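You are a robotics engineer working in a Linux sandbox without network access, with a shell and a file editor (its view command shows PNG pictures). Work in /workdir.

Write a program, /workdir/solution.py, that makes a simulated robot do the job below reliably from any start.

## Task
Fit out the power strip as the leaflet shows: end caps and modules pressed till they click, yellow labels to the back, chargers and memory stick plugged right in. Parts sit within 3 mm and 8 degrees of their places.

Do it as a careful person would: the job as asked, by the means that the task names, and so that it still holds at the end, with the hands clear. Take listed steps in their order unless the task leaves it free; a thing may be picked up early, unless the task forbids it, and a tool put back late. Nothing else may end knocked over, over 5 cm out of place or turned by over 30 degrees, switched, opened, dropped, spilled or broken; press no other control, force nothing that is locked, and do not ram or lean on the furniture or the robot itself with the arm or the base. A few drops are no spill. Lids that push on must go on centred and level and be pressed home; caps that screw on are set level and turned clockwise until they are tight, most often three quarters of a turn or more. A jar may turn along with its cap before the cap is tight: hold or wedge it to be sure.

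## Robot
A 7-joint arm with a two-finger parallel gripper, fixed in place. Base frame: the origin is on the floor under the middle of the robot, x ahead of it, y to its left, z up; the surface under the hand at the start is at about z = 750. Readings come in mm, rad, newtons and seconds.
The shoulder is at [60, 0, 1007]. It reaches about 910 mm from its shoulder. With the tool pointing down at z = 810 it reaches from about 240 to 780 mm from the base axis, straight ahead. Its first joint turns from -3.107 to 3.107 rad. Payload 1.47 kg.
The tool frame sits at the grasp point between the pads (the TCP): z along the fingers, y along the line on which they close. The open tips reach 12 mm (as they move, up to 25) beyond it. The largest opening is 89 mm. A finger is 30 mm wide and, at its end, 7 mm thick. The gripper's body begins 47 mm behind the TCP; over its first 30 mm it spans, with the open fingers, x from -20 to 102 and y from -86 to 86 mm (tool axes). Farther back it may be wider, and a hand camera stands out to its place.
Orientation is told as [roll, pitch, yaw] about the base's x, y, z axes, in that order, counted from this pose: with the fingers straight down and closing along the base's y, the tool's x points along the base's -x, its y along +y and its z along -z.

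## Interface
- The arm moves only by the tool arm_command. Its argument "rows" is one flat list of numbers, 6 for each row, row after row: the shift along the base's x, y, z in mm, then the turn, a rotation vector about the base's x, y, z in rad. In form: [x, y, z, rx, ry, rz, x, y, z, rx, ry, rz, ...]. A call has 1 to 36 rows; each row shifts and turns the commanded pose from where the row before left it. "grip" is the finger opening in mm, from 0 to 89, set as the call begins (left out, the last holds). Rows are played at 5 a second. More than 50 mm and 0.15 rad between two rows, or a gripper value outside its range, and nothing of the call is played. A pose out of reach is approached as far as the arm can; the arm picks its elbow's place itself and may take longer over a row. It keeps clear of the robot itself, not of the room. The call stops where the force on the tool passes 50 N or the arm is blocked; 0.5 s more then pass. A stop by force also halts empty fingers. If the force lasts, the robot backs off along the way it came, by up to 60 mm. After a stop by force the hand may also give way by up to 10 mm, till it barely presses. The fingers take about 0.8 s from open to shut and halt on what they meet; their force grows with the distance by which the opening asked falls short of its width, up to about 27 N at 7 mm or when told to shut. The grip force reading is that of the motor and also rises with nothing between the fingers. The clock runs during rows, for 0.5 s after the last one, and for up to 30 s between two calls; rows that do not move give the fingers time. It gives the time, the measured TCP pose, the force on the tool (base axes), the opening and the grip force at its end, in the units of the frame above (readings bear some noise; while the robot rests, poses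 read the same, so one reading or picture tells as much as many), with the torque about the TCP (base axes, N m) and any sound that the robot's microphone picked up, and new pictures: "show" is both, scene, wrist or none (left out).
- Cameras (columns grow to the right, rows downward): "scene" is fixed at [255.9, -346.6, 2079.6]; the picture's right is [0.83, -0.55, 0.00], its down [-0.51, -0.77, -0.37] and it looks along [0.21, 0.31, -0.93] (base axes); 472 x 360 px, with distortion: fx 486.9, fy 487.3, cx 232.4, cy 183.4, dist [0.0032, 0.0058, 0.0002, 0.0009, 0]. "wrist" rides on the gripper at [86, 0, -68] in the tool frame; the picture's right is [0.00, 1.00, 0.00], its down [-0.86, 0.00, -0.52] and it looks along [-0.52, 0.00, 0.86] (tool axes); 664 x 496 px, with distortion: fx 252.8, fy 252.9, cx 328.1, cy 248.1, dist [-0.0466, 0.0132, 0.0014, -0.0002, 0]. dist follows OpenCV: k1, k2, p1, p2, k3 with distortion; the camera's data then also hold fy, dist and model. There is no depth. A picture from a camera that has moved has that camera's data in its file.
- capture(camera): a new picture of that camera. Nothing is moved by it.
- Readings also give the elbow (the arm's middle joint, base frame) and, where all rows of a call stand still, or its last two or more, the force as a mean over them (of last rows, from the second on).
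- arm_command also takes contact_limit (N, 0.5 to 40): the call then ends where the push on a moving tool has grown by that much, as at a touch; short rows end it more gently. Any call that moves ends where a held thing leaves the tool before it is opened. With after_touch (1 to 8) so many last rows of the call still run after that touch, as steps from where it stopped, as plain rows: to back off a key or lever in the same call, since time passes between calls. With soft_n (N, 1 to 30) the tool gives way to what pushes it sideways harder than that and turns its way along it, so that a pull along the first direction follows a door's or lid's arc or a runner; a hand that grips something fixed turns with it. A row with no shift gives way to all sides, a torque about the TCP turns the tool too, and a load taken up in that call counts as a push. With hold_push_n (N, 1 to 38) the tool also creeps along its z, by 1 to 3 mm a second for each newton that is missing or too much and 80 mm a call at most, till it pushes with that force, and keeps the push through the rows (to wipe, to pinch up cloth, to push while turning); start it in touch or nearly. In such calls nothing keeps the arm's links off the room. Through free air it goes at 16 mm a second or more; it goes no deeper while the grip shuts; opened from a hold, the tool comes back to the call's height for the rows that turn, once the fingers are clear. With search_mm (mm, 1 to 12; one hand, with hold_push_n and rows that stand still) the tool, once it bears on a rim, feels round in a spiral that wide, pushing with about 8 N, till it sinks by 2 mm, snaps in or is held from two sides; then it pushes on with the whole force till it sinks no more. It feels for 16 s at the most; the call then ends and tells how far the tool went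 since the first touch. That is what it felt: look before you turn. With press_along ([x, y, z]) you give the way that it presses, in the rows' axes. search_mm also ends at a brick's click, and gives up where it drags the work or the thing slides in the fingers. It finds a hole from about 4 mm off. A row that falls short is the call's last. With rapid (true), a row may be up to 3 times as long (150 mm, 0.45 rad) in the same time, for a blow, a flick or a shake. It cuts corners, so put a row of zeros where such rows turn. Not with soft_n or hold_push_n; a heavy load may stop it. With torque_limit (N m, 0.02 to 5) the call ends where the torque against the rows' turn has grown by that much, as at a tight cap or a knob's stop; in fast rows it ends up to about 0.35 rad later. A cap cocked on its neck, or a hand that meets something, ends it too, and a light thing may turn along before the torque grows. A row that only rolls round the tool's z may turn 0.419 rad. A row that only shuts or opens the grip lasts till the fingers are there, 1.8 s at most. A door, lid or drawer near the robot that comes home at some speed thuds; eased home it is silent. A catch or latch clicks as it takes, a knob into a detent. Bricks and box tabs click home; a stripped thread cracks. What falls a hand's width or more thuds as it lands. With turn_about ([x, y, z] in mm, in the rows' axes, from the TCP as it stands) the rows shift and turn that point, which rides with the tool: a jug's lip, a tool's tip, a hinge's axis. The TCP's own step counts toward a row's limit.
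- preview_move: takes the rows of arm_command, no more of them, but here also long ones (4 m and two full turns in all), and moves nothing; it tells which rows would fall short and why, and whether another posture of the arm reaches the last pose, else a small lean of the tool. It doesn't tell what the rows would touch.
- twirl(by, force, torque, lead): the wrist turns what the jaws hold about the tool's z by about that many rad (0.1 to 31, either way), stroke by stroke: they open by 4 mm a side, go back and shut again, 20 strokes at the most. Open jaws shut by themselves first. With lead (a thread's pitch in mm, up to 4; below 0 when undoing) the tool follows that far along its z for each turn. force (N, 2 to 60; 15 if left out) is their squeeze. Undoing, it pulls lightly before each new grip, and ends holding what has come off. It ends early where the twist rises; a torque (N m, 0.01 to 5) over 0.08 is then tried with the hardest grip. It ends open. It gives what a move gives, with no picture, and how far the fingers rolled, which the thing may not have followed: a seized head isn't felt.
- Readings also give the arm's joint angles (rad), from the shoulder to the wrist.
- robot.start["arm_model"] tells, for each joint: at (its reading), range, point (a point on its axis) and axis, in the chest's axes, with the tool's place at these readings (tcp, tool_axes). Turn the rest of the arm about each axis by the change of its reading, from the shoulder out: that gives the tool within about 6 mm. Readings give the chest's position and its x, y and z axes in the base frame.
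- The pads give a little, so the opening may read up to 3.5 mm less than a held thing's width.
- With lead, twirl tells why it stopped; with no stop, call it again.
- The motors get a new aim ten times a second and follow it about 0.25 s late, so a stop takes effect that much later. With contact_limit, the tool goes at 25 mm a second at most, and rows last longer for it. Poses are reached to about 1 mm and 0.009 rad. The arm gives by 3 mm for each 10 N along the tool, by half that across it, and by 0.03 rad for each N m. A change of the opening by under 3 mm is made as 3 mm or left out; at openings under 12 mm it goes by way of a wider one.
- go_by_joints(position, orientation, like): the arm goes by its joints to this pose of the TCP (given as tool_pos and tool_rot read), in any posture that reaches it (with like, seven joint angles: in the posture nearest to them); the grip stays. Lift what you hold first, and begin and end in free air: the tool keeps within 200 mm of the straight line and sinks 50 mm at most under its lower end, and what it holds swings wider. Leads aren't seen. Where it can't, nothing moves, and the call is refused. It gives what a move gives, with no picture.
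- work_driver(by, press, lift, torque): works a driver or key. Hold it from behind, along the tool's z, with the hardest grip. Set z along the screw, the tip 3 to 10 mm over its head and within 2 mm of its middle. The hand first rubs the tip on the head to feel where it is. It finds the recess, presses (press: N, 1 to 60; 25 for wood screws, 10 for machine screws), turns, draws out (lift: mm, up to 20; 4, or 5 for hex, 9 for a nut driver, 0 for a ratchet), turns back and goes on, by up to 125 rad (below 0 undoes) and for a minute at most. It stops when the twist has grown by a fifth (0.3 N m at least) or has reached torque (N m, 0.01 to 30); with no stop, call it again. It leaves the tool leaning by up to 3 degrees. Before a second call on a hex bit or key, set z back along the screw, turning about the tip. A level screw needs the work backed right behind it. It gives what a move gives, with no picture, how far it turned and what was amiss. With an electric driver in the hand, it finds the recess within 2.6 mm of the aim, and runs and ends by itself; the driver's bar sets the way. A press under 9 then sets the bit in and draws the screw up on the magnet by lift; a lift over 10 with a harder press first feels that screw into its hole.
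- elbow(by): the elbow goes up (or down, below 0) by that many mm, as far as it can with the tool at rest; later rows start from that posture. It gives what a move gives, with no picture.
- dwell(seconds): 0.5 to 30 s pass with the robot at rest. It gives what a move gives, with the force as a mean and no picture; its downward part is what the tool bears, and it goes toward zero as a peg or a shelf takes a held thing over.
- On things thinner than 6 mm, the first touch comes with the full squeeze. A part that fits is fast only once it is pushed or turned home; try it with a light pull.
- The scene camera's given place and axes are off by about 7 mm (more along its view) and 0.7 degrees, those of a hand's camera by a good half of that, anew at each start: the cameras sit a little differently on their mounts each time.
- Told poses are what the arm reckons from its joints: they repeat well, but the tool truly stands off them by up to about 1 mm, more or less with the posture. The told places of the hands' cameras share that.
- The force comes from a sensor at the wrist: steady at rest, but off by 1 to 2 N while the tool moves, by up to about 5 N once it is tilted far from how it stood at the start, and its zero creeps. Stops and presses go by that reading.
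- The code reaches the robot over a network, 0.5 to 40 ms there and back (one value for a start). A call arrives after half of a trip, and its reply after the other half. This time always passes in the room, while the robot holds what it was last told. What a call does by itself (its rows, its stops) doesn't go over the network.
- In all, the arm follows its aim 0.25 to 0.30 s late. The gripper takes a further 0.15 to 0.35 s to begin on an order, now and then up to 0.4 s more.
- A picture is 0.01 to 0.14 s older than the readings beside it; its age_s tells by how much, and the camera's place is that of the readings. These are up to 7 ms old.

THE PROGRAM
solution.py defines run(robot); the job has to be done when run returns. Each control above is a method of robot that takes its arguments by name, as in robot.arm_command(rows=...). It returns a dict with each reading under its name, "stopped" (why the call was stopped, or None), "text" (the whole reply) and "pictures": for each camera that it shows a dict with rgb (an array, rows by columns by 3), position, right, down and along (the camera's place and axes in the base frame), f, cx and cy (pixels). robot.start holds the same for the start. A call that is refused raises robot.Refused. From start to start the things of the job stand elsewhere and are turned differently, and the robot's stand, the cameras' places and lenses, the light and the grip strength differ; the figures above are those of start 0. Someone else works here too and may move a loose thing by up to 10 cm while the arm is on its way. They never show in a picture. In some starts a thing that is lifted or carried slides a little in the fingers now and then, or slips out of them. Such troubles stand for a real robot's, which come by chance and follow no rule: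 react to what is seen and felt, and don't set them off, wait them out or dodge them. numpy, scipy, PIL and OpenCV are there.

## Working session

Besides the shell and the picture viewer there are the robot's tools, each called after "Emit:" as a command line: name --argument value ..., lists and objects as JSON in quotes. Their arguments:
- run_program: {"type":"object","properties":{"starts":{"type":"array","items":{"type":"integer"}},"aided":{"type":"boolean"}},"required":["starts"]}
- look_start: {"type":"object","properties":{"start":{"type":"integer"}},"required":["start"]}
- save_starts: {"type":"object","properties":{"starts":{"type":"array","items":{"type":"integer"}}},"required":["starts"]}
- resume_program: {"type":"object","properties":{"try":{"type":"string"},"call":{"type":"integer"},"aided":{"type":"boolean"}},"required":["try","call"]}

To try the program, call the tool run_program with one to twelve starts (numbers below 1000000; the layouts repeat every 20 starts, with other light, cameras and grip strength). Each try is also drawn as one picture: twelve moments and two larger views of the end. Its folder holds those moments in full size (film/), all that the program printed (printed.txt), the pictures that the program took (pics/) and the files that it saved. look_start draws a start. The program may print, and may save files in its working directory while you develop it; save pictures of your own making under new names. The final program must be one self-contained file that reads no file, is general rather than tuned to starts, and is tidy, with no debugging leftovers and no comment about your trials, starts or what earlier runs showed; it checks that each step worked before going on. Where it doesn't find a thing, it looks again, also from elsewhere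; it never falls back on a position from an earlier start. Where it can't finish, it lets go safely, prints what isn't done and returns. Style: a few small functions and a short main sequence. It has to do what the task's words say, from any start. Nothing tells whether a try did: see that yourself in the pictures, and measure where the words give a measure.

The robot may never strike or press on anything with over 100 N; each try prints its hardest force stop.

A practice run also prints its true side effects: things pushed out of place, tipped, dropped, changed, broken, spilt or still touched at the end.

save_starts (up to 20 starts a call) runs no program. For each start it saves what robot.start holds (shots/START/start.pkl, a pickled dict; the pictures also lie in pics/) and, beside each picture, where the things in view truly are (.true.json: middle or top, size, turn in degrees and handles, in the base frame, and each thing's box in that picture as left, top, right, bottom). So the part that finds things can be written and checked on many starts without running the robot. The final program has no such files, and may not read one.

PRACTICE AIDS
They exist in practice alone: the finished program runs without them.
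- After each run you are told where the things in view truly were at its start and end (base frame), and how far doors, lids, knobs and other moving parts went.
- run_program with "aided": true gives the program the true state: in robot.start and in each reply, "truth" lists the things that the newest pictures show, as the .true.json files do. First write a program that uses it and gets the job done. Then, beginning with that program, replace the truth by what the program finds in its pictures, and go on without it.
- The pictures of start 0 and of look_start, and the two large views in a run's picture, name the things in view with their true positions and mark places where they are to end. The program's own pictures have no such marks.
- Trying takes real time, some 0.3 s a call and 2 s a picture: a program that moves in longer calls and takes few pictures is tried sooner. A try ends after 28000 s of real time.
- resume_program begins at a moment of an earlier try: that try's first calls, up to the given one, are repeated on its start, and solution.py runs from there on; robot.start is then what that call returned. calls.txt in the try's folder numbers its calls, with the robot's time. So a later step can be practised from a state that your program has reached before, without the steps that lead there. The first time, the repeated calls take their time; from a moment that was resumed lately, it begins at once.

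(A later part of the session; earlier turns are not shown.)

```bash
cd /workdir && cat src/c_see.py src/d_hand.py
```

```text
# ---------------------------------------------------------------- seeing

DOWNWARD = turn(PI * Y)
MOUNT_LEEWAY = np.array([4, 4, 6, 0.008, 0.008, 0.008])
STANDING = np.diag([10, 10, 2, 0.01, 0.01, 0.2])
TUMBLED = np.diag([10, 10, 10, 0.2, 0.2, 0.2])
LEVEL = np.diag([10, 10, 5, 0.0001, 0.0001, 0.2])
SLIDING = np.diag([3, 3, 0.2, 0.0001, 0.0001, 0.02])
SEATED = np.diag([1, 1, 3, 0.01, 0.01, 0.02])
UNCALIBRATED = np.diag([10, 10, 8, 0.02, 0.02, 0.1])


def tool_pose(reading):
    rotation = Rotation.from_euler('xyz', reading['tool_rot']).as_rotvec()
    return shift(reading['tool_pos']) @ turn(rotation) @ DOWNWARD


def tip_reach(opening):
    """How far the fingertips stand out beyond the TCP."""
    return np.interp(opening, (0, 9, 30, 45, 58, 70, 89), (24.7, 25.4, 25.2, 23.8, 21.9, 18.8, 12.5))


def finger_blocks(opening):
    """Boxes round the fingers and their links, in the tool frame."""
    tip, pad = tip_reach(opening), opening / 2
    return [block((-wide, wide), (side * pad, side * (pad + thick)), (tip - back, tip - front))
            for side in (-1, 1)
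            for wide, thick, front, back in ((15, 13, 0, 38), (18, 20, 36, 50), (18, 45, 48, 70))]


def ramp(values, zero, one):
    return np.clip((values - zero) / (one - zero), 0, 1)


def tints(image, colours):
    """From 0 to 1: how well each pixel fits each of the colours."""
    hue, saturation, value = cv2.split(cv2.cvtColor(image, cv2.COLOR_RGB2HSV))
    plain = ramp(saturation * value, 0.17, 0.09)
    vivid = ramp(saturation, 0.15, 0.3) * ramp(saturation * value, 0.04, 0.1)
    return np.array([vivid * ramp(abs((hue - HUES[colour] + 180) % 360 - 180), 22, 10) if colour in HUES else
                     plain * ramp(value, *SHADES[colour][:2]) * ramp(value, *SHADES[colour][:1:-1])
                     for colour in colours])


class View:
    """An undistorted wrist picture, white balanced on the table, and its camera."""

    def __init__(self, picture, reading, mount):
        self.lens = np.array([[picture['f'], 0, picture['cx']], [0, picture['fy'], picture['cy']], [0, 0, 1]])
        axes = np.array([picture['right'], picture['down'], picture['along']]).T
        self.told = shift(picture['position']) @ turn(Rotation.from_matrix(axes).as_rotvec())
        self.tool, self.opening, self.mount = tool_pose(reading), reading['opening'], mount
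        self.image = cv2.undistort(picture['rgb'].astype(np.float32), self.lens, np.array(picture['dist']))
        self.mask_hand()
        pixels = self.image[self.free][::7]
        level = pixels.sum(1)
        table = (level >= np.percentile(level, 60)) & (level <= np.percentile(level, 85))
        self.image = cv2.GaussianBlur(self.image / np.median(pixels[table], axis=0), (0, 0), 0.7)

    def mask_hand(self, *held):
        """Mark the pixels that the hand, and the solids that it holds, leave free."""
        hand = np.zeros(self.image.shape[:2], np.uint8)
        for solid in (*finger_blocks(self.opening), *held):
            outline = self.project(place(self.tool, solid.corners)).round().astype(np.int32)
            cv2.fillConvexPoly(hand, cv2.convexHull(outline), 1)
        hand[int(self.project(place(self.tool, [18, 0, -38]))[1]):] = 1
        hand[[0, -1]] = hand[:, [0, -1]] = 1
        self.free = cv2.dilate(hand, np.ones((9, 9), np.uint8)) == 0

    def grain(self, blur):
        """Edge strength, and the same times the cosine and sine of twice the edge's slant."""
        dx, dy = (cv2.Sobel(self.image, cv2.CV_32F, *order) / 8 for order in ((1, 0), (0, 1)))
        tensor = np.dstack([term.sum(2) for term in (dx * dx + dy * dy, dx * dx - dy * dy, 2 * dx * dy)])
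        power = tensor[..., :1] + 1e-9
        grain = tensor / power * ramp(np.sqrt(power), 0.015, 0.05) * self.free[..., None]
        return cv2.GaussianBlur(grain, (0, 0), blur) * max(1, 0.6 * blur)

    def camera(self, mount=None):
        mount = self.mount if mount is None else mount
        return self.told @ shift(mount[:3]) @ turn(mount[3:])

    def project(self, points, mount=None):
        rays = place(inverse(self.camera(mount)), points) @ self.lens.T
        return rays[..., :2] / np.maximum(rays[..., 2:], 1)

    def scale(self, point):
        """Pixels to the mm at a point."""
        return self.lens[0, 0] / np.linalg.norm(point - self.told[:3, 3])

    def pixel(self, uv):
        """Index of the nearest pixel."""
        rows, columns = self.free.shape
        return (np.clip(uv[..., 1] + 0.5, 0, rows - 1).astype(int),
                np.clip(uv[..., 0] + 0.5, 0, columns - 1).astype(int))

    def shows(self, shape, pose):
        """Whether most of the shape lies in the free part of the picture."""
        return self.free[self.pixel(self.project(place(pose, shape.points)))].mean() > 0.7

    def shows_bare(self, points):
        """Whether these points are all in sight, and as bright as the table."""
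        pixel = self.pixel(self.project(points))
        return self.free[pixel].all() and np.percentile(self.image[pixel].min(1), 3) > 0.72

    def edge_offsets(self, uv, normals, reach):
        """Distance along each normal to the likeliest edge, and that edge's contrast."""
        across = np.arange(-reach - 1, reach + 1.1, 0.5)
        grid = (uv[:, None, None] + across[:, None, None] * normals[:, None, None]
                + np.arange(-2, 3)[:, None] * (normals[:, ::-1] * [1, -1])[:, None, None])
        samples = cv2.remap(self.image, grid.reshape(len(uv), -1, 2).astype(np.float32), None, cv2.INTER_CUBIC)
        profile = samples.reshape(len(uv), len(across), -1, 3).mean(2)
        slope = np.linalg.norm(profile[:, 2:] - profile[:, :-2], axis=2)
        before, at, after, across = slope[:, :-2], slope[:, 1:-1], slope[:, 2:], across[2:-2]
        merit = (at >= before) * (at > after) * np.minimum(at, 0.12) * np.exp(-2 * (across / reach) ** 2)
        peak = np.arange(len(uv)), merit.argmax(1)
        fine = (before - after)[peak] / np.minimum((before - 2 * at + after)[peak], -1e-9) / 4
        return across[peak[1]] + np.clip(fine, -0.3, 0.3), np.where(merit[peak] > 0, at[peak], 0)


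def edge_matches(shape, pose, view, reach):
    """Model edge points in sight, their normals in the picture, the edges found, their contrast and weight."""
    weights = shape.edges_seen(place(inverse(pose), view.camera()[:3, 3]))
    uv = view.project(place(pose, shape.points))
    along = view.project(place(pose, shape.points + shape.directions)) - uv
    lengths = np.linalg.norm(along, axis=1)
    keep = (weights > 0) & (lengths > 0.25 * np.median(lengths)) & view.free[view.pixel(uv)]
    if not keep.any():
        return None
    normals = unit(along[keep])[:, ::-1] * [1, -1]
    offsets, contrast = view.edge_offsets(uv[keep], normals, reach)
    return shape.points[keep], normals, uv[keep] + offsets[:, None] * normals, contrast, weights[keep]


def fit(shape, pose, views, leeway, reaches=(6, 4, 3, 2), own_poses=None):
    """The pose that lays the model's edges on those in the pictures.

    leeway holds, as columns, the likely errors of the given pose (shift and turn). Given the pose
    that each view shows on its own, the error of the camera's mount is fitted too, and written
    into the array that the views share.
    """
    pivot, mount, count = place(pose, shape.middle), views[0].mount, leeway.shape[1]
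    calibrate = own_poses is not None
    state = np.r_[np.zeros(count), mount / MOUNT_LEEWAY if calibrate else []]

    def unpack(values):
        return (nudged(pose, leeway @ values[:count], pivot),
                values[count:] * MOUNT_LEEWAY if calibrate else mount)

    def misses(values):
        guess, error = unpack(values)
        return np.concatenate([((view.project(place(guess, points), error) - found) * normals).sum(1)
                               for view, (points, normals, found, *_) in matches])

    for reach in reaches:
        guesses, own_poses = own_poses or [unpack(state)[0]] * len(views), None
        matches = [(view, edge_matches(shape, guess, view, reach)) for view, guess in zip(views, guesses)]
        matches = [match for match in matches if match[1]]
        if not matches:
            break
        trust = np.concatenate([ramp(contrast, 0, 0.1) ** 2 * weights for _, (*_, contrast, weights) in matches])
        here = misses(state)
        slopes = np.array([misses(state + 0.001 * e) - here for e in np.eye(len(state))]) / 0.001
        for _ in range(4):
            miss = misses(state)
            weighted = slopes * trust / (1 + (miss / (0.2 * reach)) ** 2)
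            state -= np.linalg.solve(weighted @ slopes.T + np.eye(len(state)), weighted @ miss + state)
        mount[:] = unpack(state)[1]
    return unpack(state)[0]


def colour_score(colours, seen, fits):
    """Mean fit of the face samples seen, with small patches of colour counting for more."""
    member = (colours[:, None] == np.unique(colours)).astype(np.float32)
    weights = np.sqrt(seen @ member)
    return (((seen * fits) @ member) / (weights + 1e-6)).sum(-1) / (weights.sum(-1) + 1e-6)


def likeness(shape, pose, view):
    """From 0 to 1: how well the picture bears out the shape at that pose."""
    match = edge_matches(shape, pose, view, 2)
    if not match:
        return 0.0
    points, _, found, contrast, weights = match
    miss = np.linalg.norm(view.project(place(pose, points)) - found, axis=1)
    edges = np.average(ramp(contrast, 0.01, 0.04) * ramp(miss, 1.5, 0.6), weights=weights)
    pixel = view.pixel(view.project(place(pose, shape.spots)))
    facing = shape.spots_seen(place(inverse(pose), view.camera()[:3, 3]))
    seen = facing * view.free[pixel]
    fits = shape.colours.choose(tints(view.image[pixel][None], shape.palette))[0]
    return edges * colour_score(shape.colours, seen, fits) * ramp(seen.sum() / (facing.sum() + 1e-6), 0.1, 0.4)


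def rough_poses(shape, rests, view, sites, count):
    """The likeliest poses of a shape that rests in one of these ways at one of the sites, with any turn."""
    if not len(sites):
        return []
    camera, middle = view.camera(), place(rests[0], shape.middle)
    scale = view.scale(sites.mean(0) + middle)
    grain, fits = view.grain(1.5 * scale), tints(view.image, shape.palette)
    main = cv2.dilate(fits[shape.palette == shape.solids[0].colour][0], np.ones((int(36 * scale),) * 2))
    fits[:, ~view.free] = 0.5
    busy = cv2.blur(grain[..., 0], (int(2 * shape.radius * scale),) * 2)
    sites = sites[((main > 0.5) & (busy > 0.05))[view.pixel(view.project(sites + middle))]]
    edges = slice(None, None, len(shape.points) // 100 + 1)
    spots = np.concatenate([group[::len(group) // 60 + 1] for group in
                            (np.flatnonzero(shape.colours == c) for c in np.unique(shape.colours))])
    to_picture = view.lens @ camera[:3, :3].T
    rays = (to_picture @ (sites - camera[:3, 3]).T).astype(np.float32)

    def pixels(points, among):
        u, v, w = rays[:, among, None] + (to_picture @ points.T).astype(np.float32)[:, None]
        w = np.maximum(w, 1)
        u, v = np.clip(u / w, 0, grain.shape[1] - 1), np.clip(v / w, 0, grain.shape[0] - 1)
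        return u, v, (v + 0.5).astype(np.int32) * grain.shape[1] + (u + 0.5).astype(np.int32)

    def scores_at(pose):
        sight = ((camera[:3, 3] - sites - middle) @ (pose[:3, :3] @ Shape.SIGHTS.T)).argmax(1)
        index = pixels(place(pose, shape.spots[spots]), slice(None))[2] + shape.colours[spots] * view.free.size
        scores = colour_score(shape.colours[spots], shape.sight_tables[1][:, spots][sight], fits.take(index))
        good = scores > 0.45
        u, v, index = pixels(place(pose, shape.points[edges]), good)
        du, dv, dw = (to_picture @ pose[:3, :3] @ shape.directions[edges].T).astype(np.float32)
        du, dv, slant = du - u * dw, dv - v * dw, grain.reshape(-1, 3).take(index, axis=0)
        along = ((dv * dv - du * du) * slant[..., 1] - 2 * du * dv * slant[..., 2]) / (du * du + dv * dv + 1e-9)
        seen = shape.sight_tables[0][:, edges][sight[good]]
        scores[good] *= (seen * np.clip(along, 0, 0.5)).sum(1) / seen.sum(1) * 2
        return scores * good

    yaws = np.linspace(0, 2 * PI, int(0.7 * shape.radius), endpoint=False)
    poses = np.array([turn(Z * yaw) @ rest for rest in rests for yaw in yaws])
    scores, found = np.array([scores_at(pose) for pose in poses]), []
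    while len(found) < count and scores.size and scores.max() > 0.05:
        i, j = np.unravel_index(scores.argmax(), scores.shape)
        found.append(shift(sites[j]) @ poses[i])
        alike = np.linalg.norm((poses - poses[i])[:, :3, :3], axis=(1, 2)) * shape.radius < 30
        scores[np.ix_(alike, np.linalg.norm(sites - sites[j], axis=1) < 12)] = 0
    return found


def sites_round(centre, radius, height):
    grid = 4.0 * np.mgrid[-radius // 4:radius // 4 + 1, -radius // 4:radius // 4 + 1, :1].reshape(3, -1).T
    return grid[np.linalg.norm(grid, axis=1) <= radius] + [*centre[:2], height]


def sites_under(view, height):
    return sites_round(view.camera()[:3, 3], 280, height)


def sighting(shape, guess, view, leeway=STANDING):
    """The likeness and the pose that fits best near a guess."""
    pose = fit(shape, guess, [view], leeway, (max(6, round(5 * view.scale(guess[:3, 3]))), 5, 4, 3, 2))
    return likeness(shape, pose, view), pose


def sightings(shape, rest, view, sites, leeway=STANDING):
    """Those of a shape that rests so at one of the sites."""
    return [sighting(shape, pose, view, leeway) for pose in rough_poses(shape, [rest], view, sites, 4)]


def ranked(scored):
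    return sorted(scored, key=first, reverse=True)


def best(scored):
    return max(scored, key=first, default=(0, None))


# ---------------------------------------------------------------- the arm

SHOULDER = np.array([60, 0, 1007])
WIDE_OPEN = 89
FULL_FORCE = 33


def bearing(point):
    return np.arctan2(point[1], point[0] - SHOULDER[0])


def polar(angle, radius, height):
    return np.array([SHOULDER[0] + radius * np.cos(angle), radius * np.sin(angle), height])


def course(pose):
    """Place, tilt and yaw of a tool pose; the yaw is counted so that it never crosses the wrist's stop."""
    axis = np.cross(-Z, pose[:3, 2])
    tilt = unit(axis) * np.arctan2(np.linalg.norm(axis), -pose[2, 2])
    level, angle = turn(-tilt) @ pose, bearing(pose[:3, 3])
    return np.r_[pose[:3, 3], tilt, angle + (np.arctan2(-level[1, 0], -level[0, 0]) - angle) % (2 * PI)]


def waypoints(start, goal, corners=()):
    """Poses one row apart, on a way that passes over the corners."""
    ends = course(start), course(goal)
    change, line = ends[1] - ends[0], np.array([point[:2] for point in (ends[0], *corners, ends[1])])
    run = np.r_[0, np.linalg.norm(np.diff(line, axis=0), axis=1).cumsum()]
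    count = max(np.hypot(run[-1], change[2]) / 45, (np.linalg.norm(change[3:6]) + abs(change[6])) / 0.14)
    steps = np.linspace(*ends, int(count) + 2)
    steps[:, :2] = np.transpose([np.interp(np.linspace(0, run[-1], len(steps)), run, axis) for axis in line.T])
    return [shift(step[:3]) @ turn(step[3:6]) @ turn(Z * step[6]) @ DOWNWARD for step in steps]


def wrist_twist(pose):
    return abs(course(pose)[6] - bearing(pose[:3, 3]) - PI)


def reachable(pose):
    """Whether the arm gets to this tool pose, and a little above it."""
    wrist = place(pose, -247 * Z) - SHOULDER + [[0, 0, 0], [0, 0, 80]]
    along = wrist @ pose[:3, 2]
    across = np.linalg.norm(np.cross(wrist, pose[:3, 2]), axis=1)
    out, pointing = (pose[:3, 3] - SHOULDER)[:2], pose[:2, 2]
    nearest = np.interp(np.linalg.norm(pointing) * np.sign(pointing @ out), (0, 0.5, 0.77, 0.87, 0.94),
                        (230, 270, 345, 390, 450))
    return np.hypot(along, across - 76).max() < 648 and np.linalg.norm(out) > nearest and wrist_twist(pose) < 2.65


def camera_at(point, yaw, pitch):
    """The tool pose that puts the wrist camera at this point."""
    return shift(point) @ turn(Z * yaw) @ turn(Y * pitch) @ DOWNWARD @ shift([-86, 0, 68])


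class Hand:
    """The arm with its gripper and camera."""

    def __init__(self, robot):
        self.robot, self.reading = robot, robot.start
        self.mount = np.zeros(6)    # how far the camera truly sits off its told place
        self.held = None            # a held part's pose in the tool frame
        self.clicks = 0

    @property
    def pose(self):
        return tool_pose(self.reading)

    @property
    def force(self):
        return np.array(self.reading['wrist_force'])

    @property
    def opening(self):
        return self.reading['opening']

    def play(self, rows, **options):
        """Play rows and come to rest. True if a touch stopped them."""
        flat, opening = [float(value) for value in np.r_[np.ravel(rows), np.zeros(6)]], self.opening
        self.reading = self.robot.arm_command(rows=flat, **options)
        self.clicks += 'snap' in self.reading['text']
        stopped = self.reading['stopped'] or ''
        if self.held is not None and (self.opening < opening - 4 or 'left the tool' in stopped):
            self.held = None
            raise Trouble('it slipped out of the fingers')
        touched = 'as much as was asked' in stopped
        if stopped and not (touched or 'left the tool' in stopped or 'search_mm' in options):
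            raise Trouble(stopped)
        return touched

    def nudge(self, step, **options):
        count = int(np.linalg.norm(step) / 40) + 1
        return self.play([np.r_[step / count, 0, 0, 0]] * count, **options)

    def move(self, goal, corners=(), **options):
        poses = waypoints(self.pose, goal, corners)
        rows = [np.r_[b[:3, 3] - a[:3, 3], rotation_of(b @ inverse(a))] for a, b in zip(poses, poses[1:])]
        for done in range(0, len(rows), 35):
            if self.play(rows[done:done + 35], **options):
                raise Trouble('the hand met something on its way')
        distance, angle = gap(self.pose, goal)
        if distance > 8 or angle > 0.06:
            raise Trouble('the arm fell short of a pose')

    def grip(self, opening):
        self.play(np.zeros((3, 6)), grip=float(min(opening, WIDE_OPEN)))

    def rise(self, height):
        if height > self.pose[2, 3] + 2:
            self.nudge(Z * (height - self.pose[2, 3]))

    def go_home(self):
        """Bring the arm to its plain posture, over the middle of the table."""
        self.rise(1030)
        with suppress(self.robot.Refused):
            self.reading = self.robot.go_by_joints(position=[430, 0, 1030], orientation=[0, 0, PI],
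                                                   like=[0, 0, 0, 2, 0, 1.2, 0])

    def unwind(self):
        """The same, if the elbow or the wrist has swung far round."""
        joints = self.reading['joint angles']
        if abs(joints[2]) > 1 or abs(joints[4]) > 1.3:
            self.go_home()

    def look(self):
        return View(self.robot.capture(camera='wrist')['pictures']['wrist'], self.reading, self.mount)

    def look_from(self, pose):
        self.move(pose)
        return self.look()

    def feel_in(self, force, width):
        """Sink till something bears, feel round for the way in, and push with that force."""
        self.play(np.zeros((2, 6)), hold_push_n=force, search_mm=width, press_along=[0, 0, -1])
        self.ease()

    def push(self, travel):
        """Push down till a click, till the full force moves nothing more, or for that far.

        Sideways force is relieved as it grows.
        """
        floor, clicks = self.pose[2, 3] - travel, self.clicks
        if self.force[2] < 3:
            self.nudge(-Z * travel, contact_limit=5)
        for _ in range(40):
            height, borne = self.pose[2, 3], self.force[2]
            if self.clicks > clicks or height < floor + 1:
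                break
            self.nudge(np.r_[self.force[:2] / 10, -np.clip((FULL_FORCE + 2 - borne) / 2, 0, 3)])
            if min(borne, self.force[2]) > FULL_FORCE and height - self.pose[2, 3] < 0.15:
                break
        self.ease()

    def ease(self):
        for _ in range(3):
            if np.linalg.norm(self.force) > 4:
                self.nudge(self.force / [10, 10, 2])
```

```bash
cd /workdir && cat src/e_bench.py src/f_plan.py
```

```text
# ---------------------------------------------------------------- what is where

SURE = 0.55


class Relief:
    """The height of what stands on the table, on a grid of 1 mm, widened by a margin."""

    CORNER, SIZE = np.array([0, -800]), np.array([1000, 1600])

    def __init__(self, solids, floor, margin):
        heights = np.full(self.SIZE[::-1], floor, np.float32)
        for solid in sorted(solids, key=lambda solid: solid.corners[:, 2].max()):
            outline = cv2.convexHull((solid.corners[:, :2] - self.CORNER).round().astype(np.int32))
            cv2.fillConvexPoly(heights, outline, float(max(floor, solid.corners[:, 2].max())))
        self.heights = cv2.dilate(heights, np.ones((2 * margin + 1,) * 2))

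    def room(self, pose, points):
        """How far these points could sink."""
        points = place(pose, points)
        column, row = np.clip(points[:, :2] - self.CORNER + 0.5, 0, self.SIZE - 1).astype(int).T
        return (points[:, 2] - self.heights[row, column]).min()


class Bench:
    """The strip and the parts, as last seen."""

    def __init__(self, hand):
        self.hand, self.parts, self.fitted = hand, leaflet(), []
        self.strip, self.strip_shape, self.views = None, Shape(STRIP, 5), []
        self.back = np.inf      # the x from which on the leaflet may stand
        self.outlooks = cycle([(610, 0.35, 0), (590, 0.45, 0.15), (620, 0.3, -0.15), (500, 0.2, 0)])

    @property
    def loose(self):
        return [part for part in self.parts if part not in self.fitted]

    def seat(self, part, height=None):
        return self.strip @ shift([part.along, 0, part.seat if height is None else height])

    def in_mouth(self, part, pose, askew=0.14):
        """Whether a part at that pose sticks in its place, the right way round, home or not."""
        off = inverse(self.seat(part)) @ pose
        return (np.linalg.norm(off[:2, 3]) < 4 and off[2, 3] < part.mouth - part.seat - 2
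                and np.linalg.norm(rotation_of(off)) < askew)

    def relief(self, floor, margin, without=None):
        things = [(self.strip_shape, self.strip)]
        things += [(part.shape, part.pose) for part in self.loose if part.pose is not None and part is not without]
        return Relief([solid.moved(pose) for shape, pose in things for solid in shape.solids], floor, margin)

    def add_to_strip(self, part):
        self.fitted.append(part)
        part.pose, part.earlier = self.seat(part), ()
        home = shift([part.along, 0, part.seat])
        self.strip_shape = Shape(self.strip_shape.solids + [solid.moved(home) for solid in part.shape.solids], 5)

    def survey(self):
        """Look over the table, each time from other places, and find the strip and the loose parts.

        After the first time, also look closely at where the hand last worked.
        """
        hand, near = self.hand, None if self.strip is None else self.hand.pose[:3, 3]
        hand.go_home()
        hand.grip(WIDE_OPEN)
        radius, pitch, offset = next(self.outlooks)
        stands = [(polar(angle, radius, 1080), angle, pitch) for angle in np.linspace(0.7, -0.7, 5) + offset]
        if near is not None:
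            centre = polar(bearing(near), np.clip(np.linalg.norm((near - SHOULDER)[:2]), 360, 600), 1000)
            angles = bearing(near) + np.array([-1.2, 0, 1.2])
            stands += [(centre + place(turn(Z * angle), 60 * X), angle, 0.25) for angle in angles]
        self.views = [hand.look_from(camera_at(eye, PI + angle, pitch)) for eye, angle, pitch in stands]
        self.find_strip()
        self.find_parts(near)

    def strip_sightings(self, view, sites, leeway):
        """Its two ends come to look alike, so once it is known, it is only sought the same way round."""
        found = sightings(self.strip_shape, self.strip_shape.rests[0], view, sites, leeway)
        return [(score, pose) for score, pose in found if self.strip is None or pose[:3, 0] @ self.strip[:3, 0] > 0]

    def find_strip(self):
        shape, known = self.strip_shape, self.strip is not None
        found = [sighting(shape, self.strip, view, SLIDING) for view in self.views] if known else []
        if best(found)[0] < 0.7:
            leeway = LEVEL if known else UNCALIBRATED
            for view in self.views:
                found += self.strip_sightings(view, sites_under(view, TABLE), leeway)
        score, pose = best(found)
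        LOG('strip', score, pose[:3, 3])
        if score < SURE:
            raise Trouble("the strip can't be found")
        pose = shift([*pose[:2, 3], self.strip[2, 3] if known else TABLE]) @ shape.nearest_rest(pose)
        self.strip = fit(shape, pose, self.views, SLIDING) if known else self.calibrate(pose)

    def calibrate(self, pose):
        """Look at the strip from all sides, to learn both its pose and how the camera truly sits."""
        shape, views, own_poses = self.strip_shape, [], []
        self.hand.move(camera_at(polar(0, 480, 1080), PI, 0))
        for yaw, pitch, back, height in ((0.5, 0, 70, 220), (0.5, 0.5, 0, 220), (1, 0.25, 40, 240),
                                         (1.5, 0.5, 0, 220), (1.5, 0, 70, 220)):
            eye = pose[:3, 3] + place(turn(Z * yaw * PI), [-back, 0, height])
            view = self.hand.look_from(camera_at(eye, yaw * PI, pitch))
            sites = sites_round(pose[:3, 3], 120, TABLE)
            score, own_pose = best(self.strip_sightings(view, sites, UNCALIBRATED))
            if score > SURE:
                views.append(view)
                own_poses.append(own_pose)
        if len(views) >= 3:
            if np.mean(own_poses, axis=0)[:3, 0] @ pose[:3, 0] < 0:
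                pose = pose @ turn(Z * PI)
            pose = fit(shape, pose, views, LEVEL, (6, 4, 3, 2, 2), own_poses=own_poses)
            for view in views + self.views:
                view.mask_hand()
            LOG('calibrated', pose[:3, 3], self.hand.mount * [1, 1, 1, 57.3, 57.3, 57.3], [round(float(likeness(shape, pose, view)), 2) for view in views])
            if np.median([likeness(shape, pose, view) for view in views]) > 0.7:
                self.back = pose[0, 3] + 150
                return pose
        self.hand.mount[:] = 0
        raise Trouble("the strip can't be made out from near by")

    def find_parts(self, near):
        """Give each loose part its likeliest pose, the surest first. The search widens for those still missing."""
        claims = []
        for part in self.loose:
            if part.pose is not None:
                settled = part.pressed or part is not self.loose[0]
                score, pose = self.borne_out(part, self.seat(part) if part.pressed else part.pose, 0.5 * settled)
                claims.append((score + 0.15 * settled, pose, part))
            part.pose, part.staged = None, False
        for search, enough in ((partial(self.astray, near), 0.6), (self.standing, 0.6), (self.fallen, 0.45)):
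            claims += [(*self.borne_out(part, pose), part) for part in self.loose if part.pose is None
                       for pose in search(part) if self.may_be_at(part, pose)]
            for score, pose, part in ranked(claims):
                if score > enough and part.pose is None and self.unclaimed(part, pose):
                    part.pose = self.as_handed(part, pose, self.strip[:3, 0] if self.on_strip(pose[:3, 3]) else -Y)
                    LOG('found', part.name, score, ERR(part, part.pose))

    def astray(self, near, part):
        """Poses for a part that was in the hand, round where it was lost: it may lie anyhow, on the strip too."""
        if not part.earlier:
            return
        yield from (self.seat(part, height) for height in range(part.seat, part.mouth + 1, 4))
        shape, views, sites = part.shape, self.views[-3:], sites_round(near, 200, TABLE + 2)
        on, beside = self.on_strip(sites), self.on_strip(sites, 40)
        raised = np.vstack([sites[beside & ~on], *(sites[on] + Z * height for height in (10, 30, 50))])
        searches = [([rest], among, 2) for among in (sites[~beside], raised) for rest in shape.rests]
        searches.append((shape.leans, raised, 6))
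        guesses = [self.seat(part, part.mouth - 3) @ turn(axis * lean)
                   for axis, lean in product((X, Y), (-0.4, -0.25, -0.1, 0.1, 0.25, 0.4))]
        for view in views:
            found = [sighting(shape, pose, view, TUMBLED)
                     for rests, among, count in searches for pose in rough_poses(shape, rests, view, among, count)]
            likely = [pose for score, pose in ranked(found) if score > 0.3 and self.is_new(part, pose)]
            for pose, depth in product(likely[:4], (-10, 0, 10)):
                pose = shift(unit(place(pose, shape.middle) - view.camera()[:3, 3]) * depth) @ pose
                guesses += [pose, shape.upended(pose)]
        yield from (fit(self.in_sight(part, guess), guess, views, TUMBLED, (5, 4, 3)) for guess in guesses)

    def standing(self, part):
        return [pose for view in self.views for pose in self.candidates(part, view, part.shape.rests[:1])]

    def fallen(self, part):
        return [pose for view in self.views for pose in self.candidates(part, view, part.shape.rests[1:])]

    def on_strip(self, points, margin=0):
        return (abs(place(inverse(self.strip), points)[..., :2]) - margin < (150, 38)).all(-1)

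    def candidates(self, part, view, rests, near=None):
        """Poses that one view suggests for a part that rests in one of these ways, off the strip."""
        for rest in rests:
            height = TABLE + (part.stand if rest[2, 2] > 0.9 else 2)
            sites = sites_under(view, height) if near is None else sites_round(near, 130, height)
            found = sightings(part.shape, rest, view, sites[~self.on_strip(sites)])
            yield from (pose for score, pose in found if score > 0.4)

    def in_sight(self, part, pose):
        """A part's shape at a pose, with the strip hiding what it would."""
        solids = self.strip_shape.solids if self.on_strip(pose[:3, 3], 40) else []
        return part.shape.among([solid.moved(inverse(pose) @ self.strip) for solid in solids])

    def borne_out(self, part, pose, if_unseen=0):
        """The likeness and the pose on which the survey's views agree."""
        shape = self.in_sight(part, pose)
        views = [view for view in self.views if view.shows(shape, pose)]
        if not views:
            return if_unseen, pose
        pose = fit(shape, pose, views, STANDING, (3, 2))
        scores = sorted([0.4] + [likeness(shape, pose, view) for view in views])
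        return np.mean(scores[-3:]) - self.doubt(pose) + 0.08 * self.in_mouth(part, pose), pose

    def doubt(self, pose):
        """What is seen far behind the strip may well be a drawing on the leaflet."""
        return 0.25 * (pose[0, 3] > self.back)

    def is_new(self, part, pose):
        """Whether nothing like the part was there while the part was known to be elsewhere."""
        shape = self.in_sight(part, pose)
        return all(likeness(shape, pose, view) < 0.4 for view in part.earlier)

    def may_be_at(self, part, pose):
        """Whether the pose is new, and sinks neither into the table nor into the strip."""
        heights = place(inverse(self.strip) @ pose, part.shape.corners)[:, 2]
        over_bays = self.on_strip(place(pose, part.shape.middle), -12)
        high_enough = heights.max() > 48 if over_bays else heights.min() > -6
        fits = self.in_mouth(part, pose, 0.5) or overlap(part.shape, pose, self.strip_shape, self.strip) < 4
        return high_enough and fits and self.is_new(part, pose)

    def unclaimed(self, part, pose):
        """Whether no other loose part is known to be there."""
        return all(overlap(part.shape, pose, other.shape, other.pose) < 5
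                   for other in self.loose if other.pose is not None and other is not part)

    @staticmethod
    def as_handed(part, pose, way):
        """Plugs and caps look the same both ways round: keep their x axis pointing that way."""
        return pose @ turn(Z * PI) if (part.plug or part.shape is CAP) and pose[:3, 0] @ way < 0 else pose

    def look_for(self, part):
        """Take a close look at a part that should be under the hand, or else near by."""
        view, shape = self.hand.look(), part.shape
        sites = sites_round(part.middle, 12, place(part.pose, shape.corners)[:, 2].min())
        others = sightings(shape, shape.nearest_rest(part.pose), view, sites)
        others.append(sighting(shape, shape.upended(part.pose), view))
        score, pose = sighting(self.in_sight(part, part.pose), part.pose, view)
        if max(score, best(others)[0]) < 0.7:
            LOG('not at its place', part.name, score, ERR(part, part.pose))
            for other in self.candidates(part, view, shape.rests, part.middle):
                tipped = other[2, :3] @ part.pose[2, :3] < 0.7
                if self.unclaimed(part, other) and overlap(shape, other, self.strip_shape, self.strip) < 4:
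                    others.append((likeness(shape, other, view) - self.doubt(other) - 0.15 * tipped, other))
        if best(others)[0] > score + 0.08:
            score, pose = best(others)
        if score < 0.45:
            raise Trouble('it is not where it was')
        part.staged &= np.linalg.norm(place(pose, shape.middle) - part.middle) < 30
        part.pose = self.as_handed(part, pose, part.pose[:3, 0])
        LOG('close', part.name, score, ERR(part, part.pose))

    def track_strip(self, view):
        """Follow the strip, which may have slid or been moved."""
        shape = self.strip_shape
        pose = fit(shape, self.strip, [view], SLIDING)
        found = [(likeness(shape, pose, view), pose)]
        if best(found)[0] < 0.7:
            sites = sites_round(pose[:3, 3], 120, self.strip[2, 3])
            found += self.strip_sightings(view, sites, SLIDING)
        score, pose = best(found)
        LOG('track strip', found[0][0], score, (pose - self.strip)[:3, 3], np.degrees(rotation_of(pose @ inverse(self.strip))[2]))
        if score < 0.35:
            raise Trouble('the strip is not where it was')
        self.strip = pose

    def work_spots(self, part):
        """Patches of bare table within easy reach, near a part and well out from the robot first."""
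        relief, spots = self.relief(TABLE, 20, part), []
        for radius, angle in product((380, 420, 460, 500), np.arange(-0.9, 0.91, 0.1)):
            spot = polar(angle, radius, TABLE)
            patch = sites_round(spot, 64, TABLE)
            if any(view.shows_bare(patch) for view in self.views) and relief.room(np.eye(4), patch) > -1:
                cramped = part.plug and radius < 400
                spots.append((1.7 * radius - np.linalg.norm(spot - part.middle) - 1000 * cramped, spot))
        return [spot for _, spot in ranked(spots)]


# ---------------------------------------------------------------- choosing a grasp

SLACK = 10      # how much wider than a part the fingers open


@dataclass
class Grasp:
    tool: np.ndarray    # the tool's pose in the part's frame
    width: float
    cost: float


@cache
def hand_points(width):
    """Points throughout the hand, in the tool frame, as its fingers open from this width by SLACK."""
    shut, opened = finger_blocks(width), finger_blocks(width + SLACK)
    fingers = [np.vstack([a.corners, b.corners]) for a, b in zip(shut, opened)]
    body = [[(-20, -86, -77), (102, 86, -47)], [(-50, -50, -250), (50, 50, -77)]]
    points = []
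    for corners, spacing in [(box, 6) for box in fingers] + list(zip(body, (13, 35))):
        ends = zip(np.min(corners, axis=0), np.max(corners, axis=0))
        points += product(*(np.linspace(low, high, int((high - low) / spacing) + 2) for low, high in ends))
    return np.array(points)


def side_of(solid, axes):
    """A solid's width along the tool's y, and the tool's x and z of each square mm of its side."""
    low, high = solid.corners.min(0), solid.corners.max(0)
    side = product(*([(a + b) / 2] if abs(across) > 0.5 else np.arange(a + 0.5, b)
                     for a, b, across in zip(low, high, axes[:3, 1])))
    x, _, z = (np.array(list(side)) @ axes[:3, :3]).T
    return round(abs(axes[:3, 1]) @ (high - low)), x, z


@cache
def grasps(shape):
    """Ways to pinch a part's head, or a stout foot: best across y, else across x, at worst from end to end.

    Much pad on the part, near its middle, costs least.
    """
    found, stout = [], np.ptp(shape.solids[1].corners, axis=0).min() > 10
    spins = [(0, Z * 0), (0, Z * PI), (1, Z * PI / 2), (1, -Z * PI / 2), (3, X * PI / 2), (3, -X * PI / 2)]
    for (base_cost, spin), lean in product(spins, np.radians(range(-180, 180, 10))):
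        axes, endwise = turn(spin) @ turn(Y * lean) @ DOWNWARD, spin[0] != 0
        sides = [side_of(solid, axes) for solid in shape.solids[:1 + (stout and not endwise)]]
        middle, extent = shape.middle @ axes[:3, :3], shape.corners @ axes[:3, :3]
        for (width, x, z), depth, offset in product(sides, (6, 9, 13, 16, 20, 25), range(-18, 19, 3)):
            centre, tip = x.mean() + offset, z.min() - 0.5 + depth
            area = np.sum((abs(x - centre) < 14.5) & (z < tip))
            if endwise:
                width, fits = round(np.ptp(extent[:, 1])), abs(offset) < 13 and tip > middle[2] + 1
            else:
                fits = x is sides[0][1] or not np.any((abs(sides[0][1] - centre) < 18) & (sides[0][2] < tip + 3))
            if fits and area > 30 and tip - extent[:, 2].min() < 55:
                cost = base_cost + 0.015 * abs(centre - middle[0]) - 0.7 * np.log(min(area, 350)) + 0.005 * depth
                found.append(Grasp(axes @ shift([centre, middle[1], tip - tip_reach(width)]), width, cost))
    return found


def pose_cost(tool, width, relief, most_lean, sunk=0):
    """What speaks against holding the hand like this; infinite if it can't be done."""
    lean = np.arccos(np.clip(-tool[2, 2], -1, 1))
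    if lean > most_lean or not reachable(tool):
        return np.inf
    room = relief.room(tool, hand_points(width))
    outreach = np.linalg.norm((place(tool, -150 * Z) - SHOULDER)[:2])
    return (1.5 * lean + 3 * (lean > 1.1) + 2 * abs(tool[2, 1]) + 0.05 * wrist_twist(tool)
            + 0.004 * max(0, outreach - 650) + np.select([room < 0.5 - sunk, room < 0.5], [np.inf, 0.8], 0))


def goals(bench, part):
    """Where a part may go next, best first: a pose, whether it is the seat, and how far the hand may lean."""
    upright = part.pose[2, 2] > 0.9
    if part.plug and (upright or part.staged):
        yield from ((bench.seat(part) @ turn(Z * spin), True, 0.8) for spin in (0, PI))
    elif upright:
        yield bench.seat(part), True, 0.2
    if upright and part.plug:
        return
    rest = part.shape.nearest_rest(part.pose)
    head = rest[:3, 2] if abs(rest[2, 2]) < 0.5 else -rest[:3, 0] * np.sign(rest[:3, 0] @ part.middle)
    rest = turn(Z * (PI - np.arctan2(head[1], head[0]))) @ rest
    places = [shift(spot) @ turn(Z * (bearing(spot) + askew))
              for spot, askew in product(bench.work_spots(part)[:10], (0, 0.6, -0.6))]
    if part.staged and part.pose[2, 2] < (-0.9 if part.plug else 0.9):
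        tipped = part.shape.nearest_rest(turn(Y * PI / 2) @ rest)
        yield from ((spot @ tipped, False, 0.8) for spot in places)
    yield from ((spot @ rest, False, 0.6) for spot in places
                if not part.staged or np.linalg.norm(spot[:3, 3] - part.middle) > 30)


def picks(bench, part):
    """The grasps in which a part can be taken as it lies, each with its cost."""
    floor = min(place(part.pose, part.shape.corners)[:, 2].min() + 0.5, TABLE + 5)
    around, snags = bench.relief(floor, 3, part), [Relief(tips, 0, 3) for tips in part.snags]
    most_lean = 1.25 if part.staged else 0.8
    for grasp in grasps(part.shape):
        tool, points = part.pose @ grasp.tool, hand_points(grasp.width)
        cost = grasp.cost + pose_cost(tool, grasp.width, around, most_lean)
        if cost < np.inf:
            may_meet_tray = not part.staged and place(tool, points)[:, 2].min() < TABLE + 12
            yield cost + 0.5 * may_meet_tray + 4 * sum(snag.room(tool, points) < 0 for snag in snags), grasp


def plan(bench, part):
    """A grasp that suits both the part as it lies and its next goal; the goal; whether that is its seat."""
    options, table = list(picks(bench, part)), bench.relief(TABLE + 1, 4 if part.plug else 2, part)
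    for goal, is_seat, most_lean in goals(bench, part):
        sunk = part.mouth - part.seat - 8 if is_seat else 0
        cost, grasp = min(((cost + pose_cost(goal @ grasp.tool, grasp.width, table, most_lean, sunk), grasp)
                           for cost, grasp in options), key=first, default=(np.inf, None))
        if cost < np.inf:
            return grasp, goal, is_seat
    raise Trouble('there is no way to take hold of it')
```

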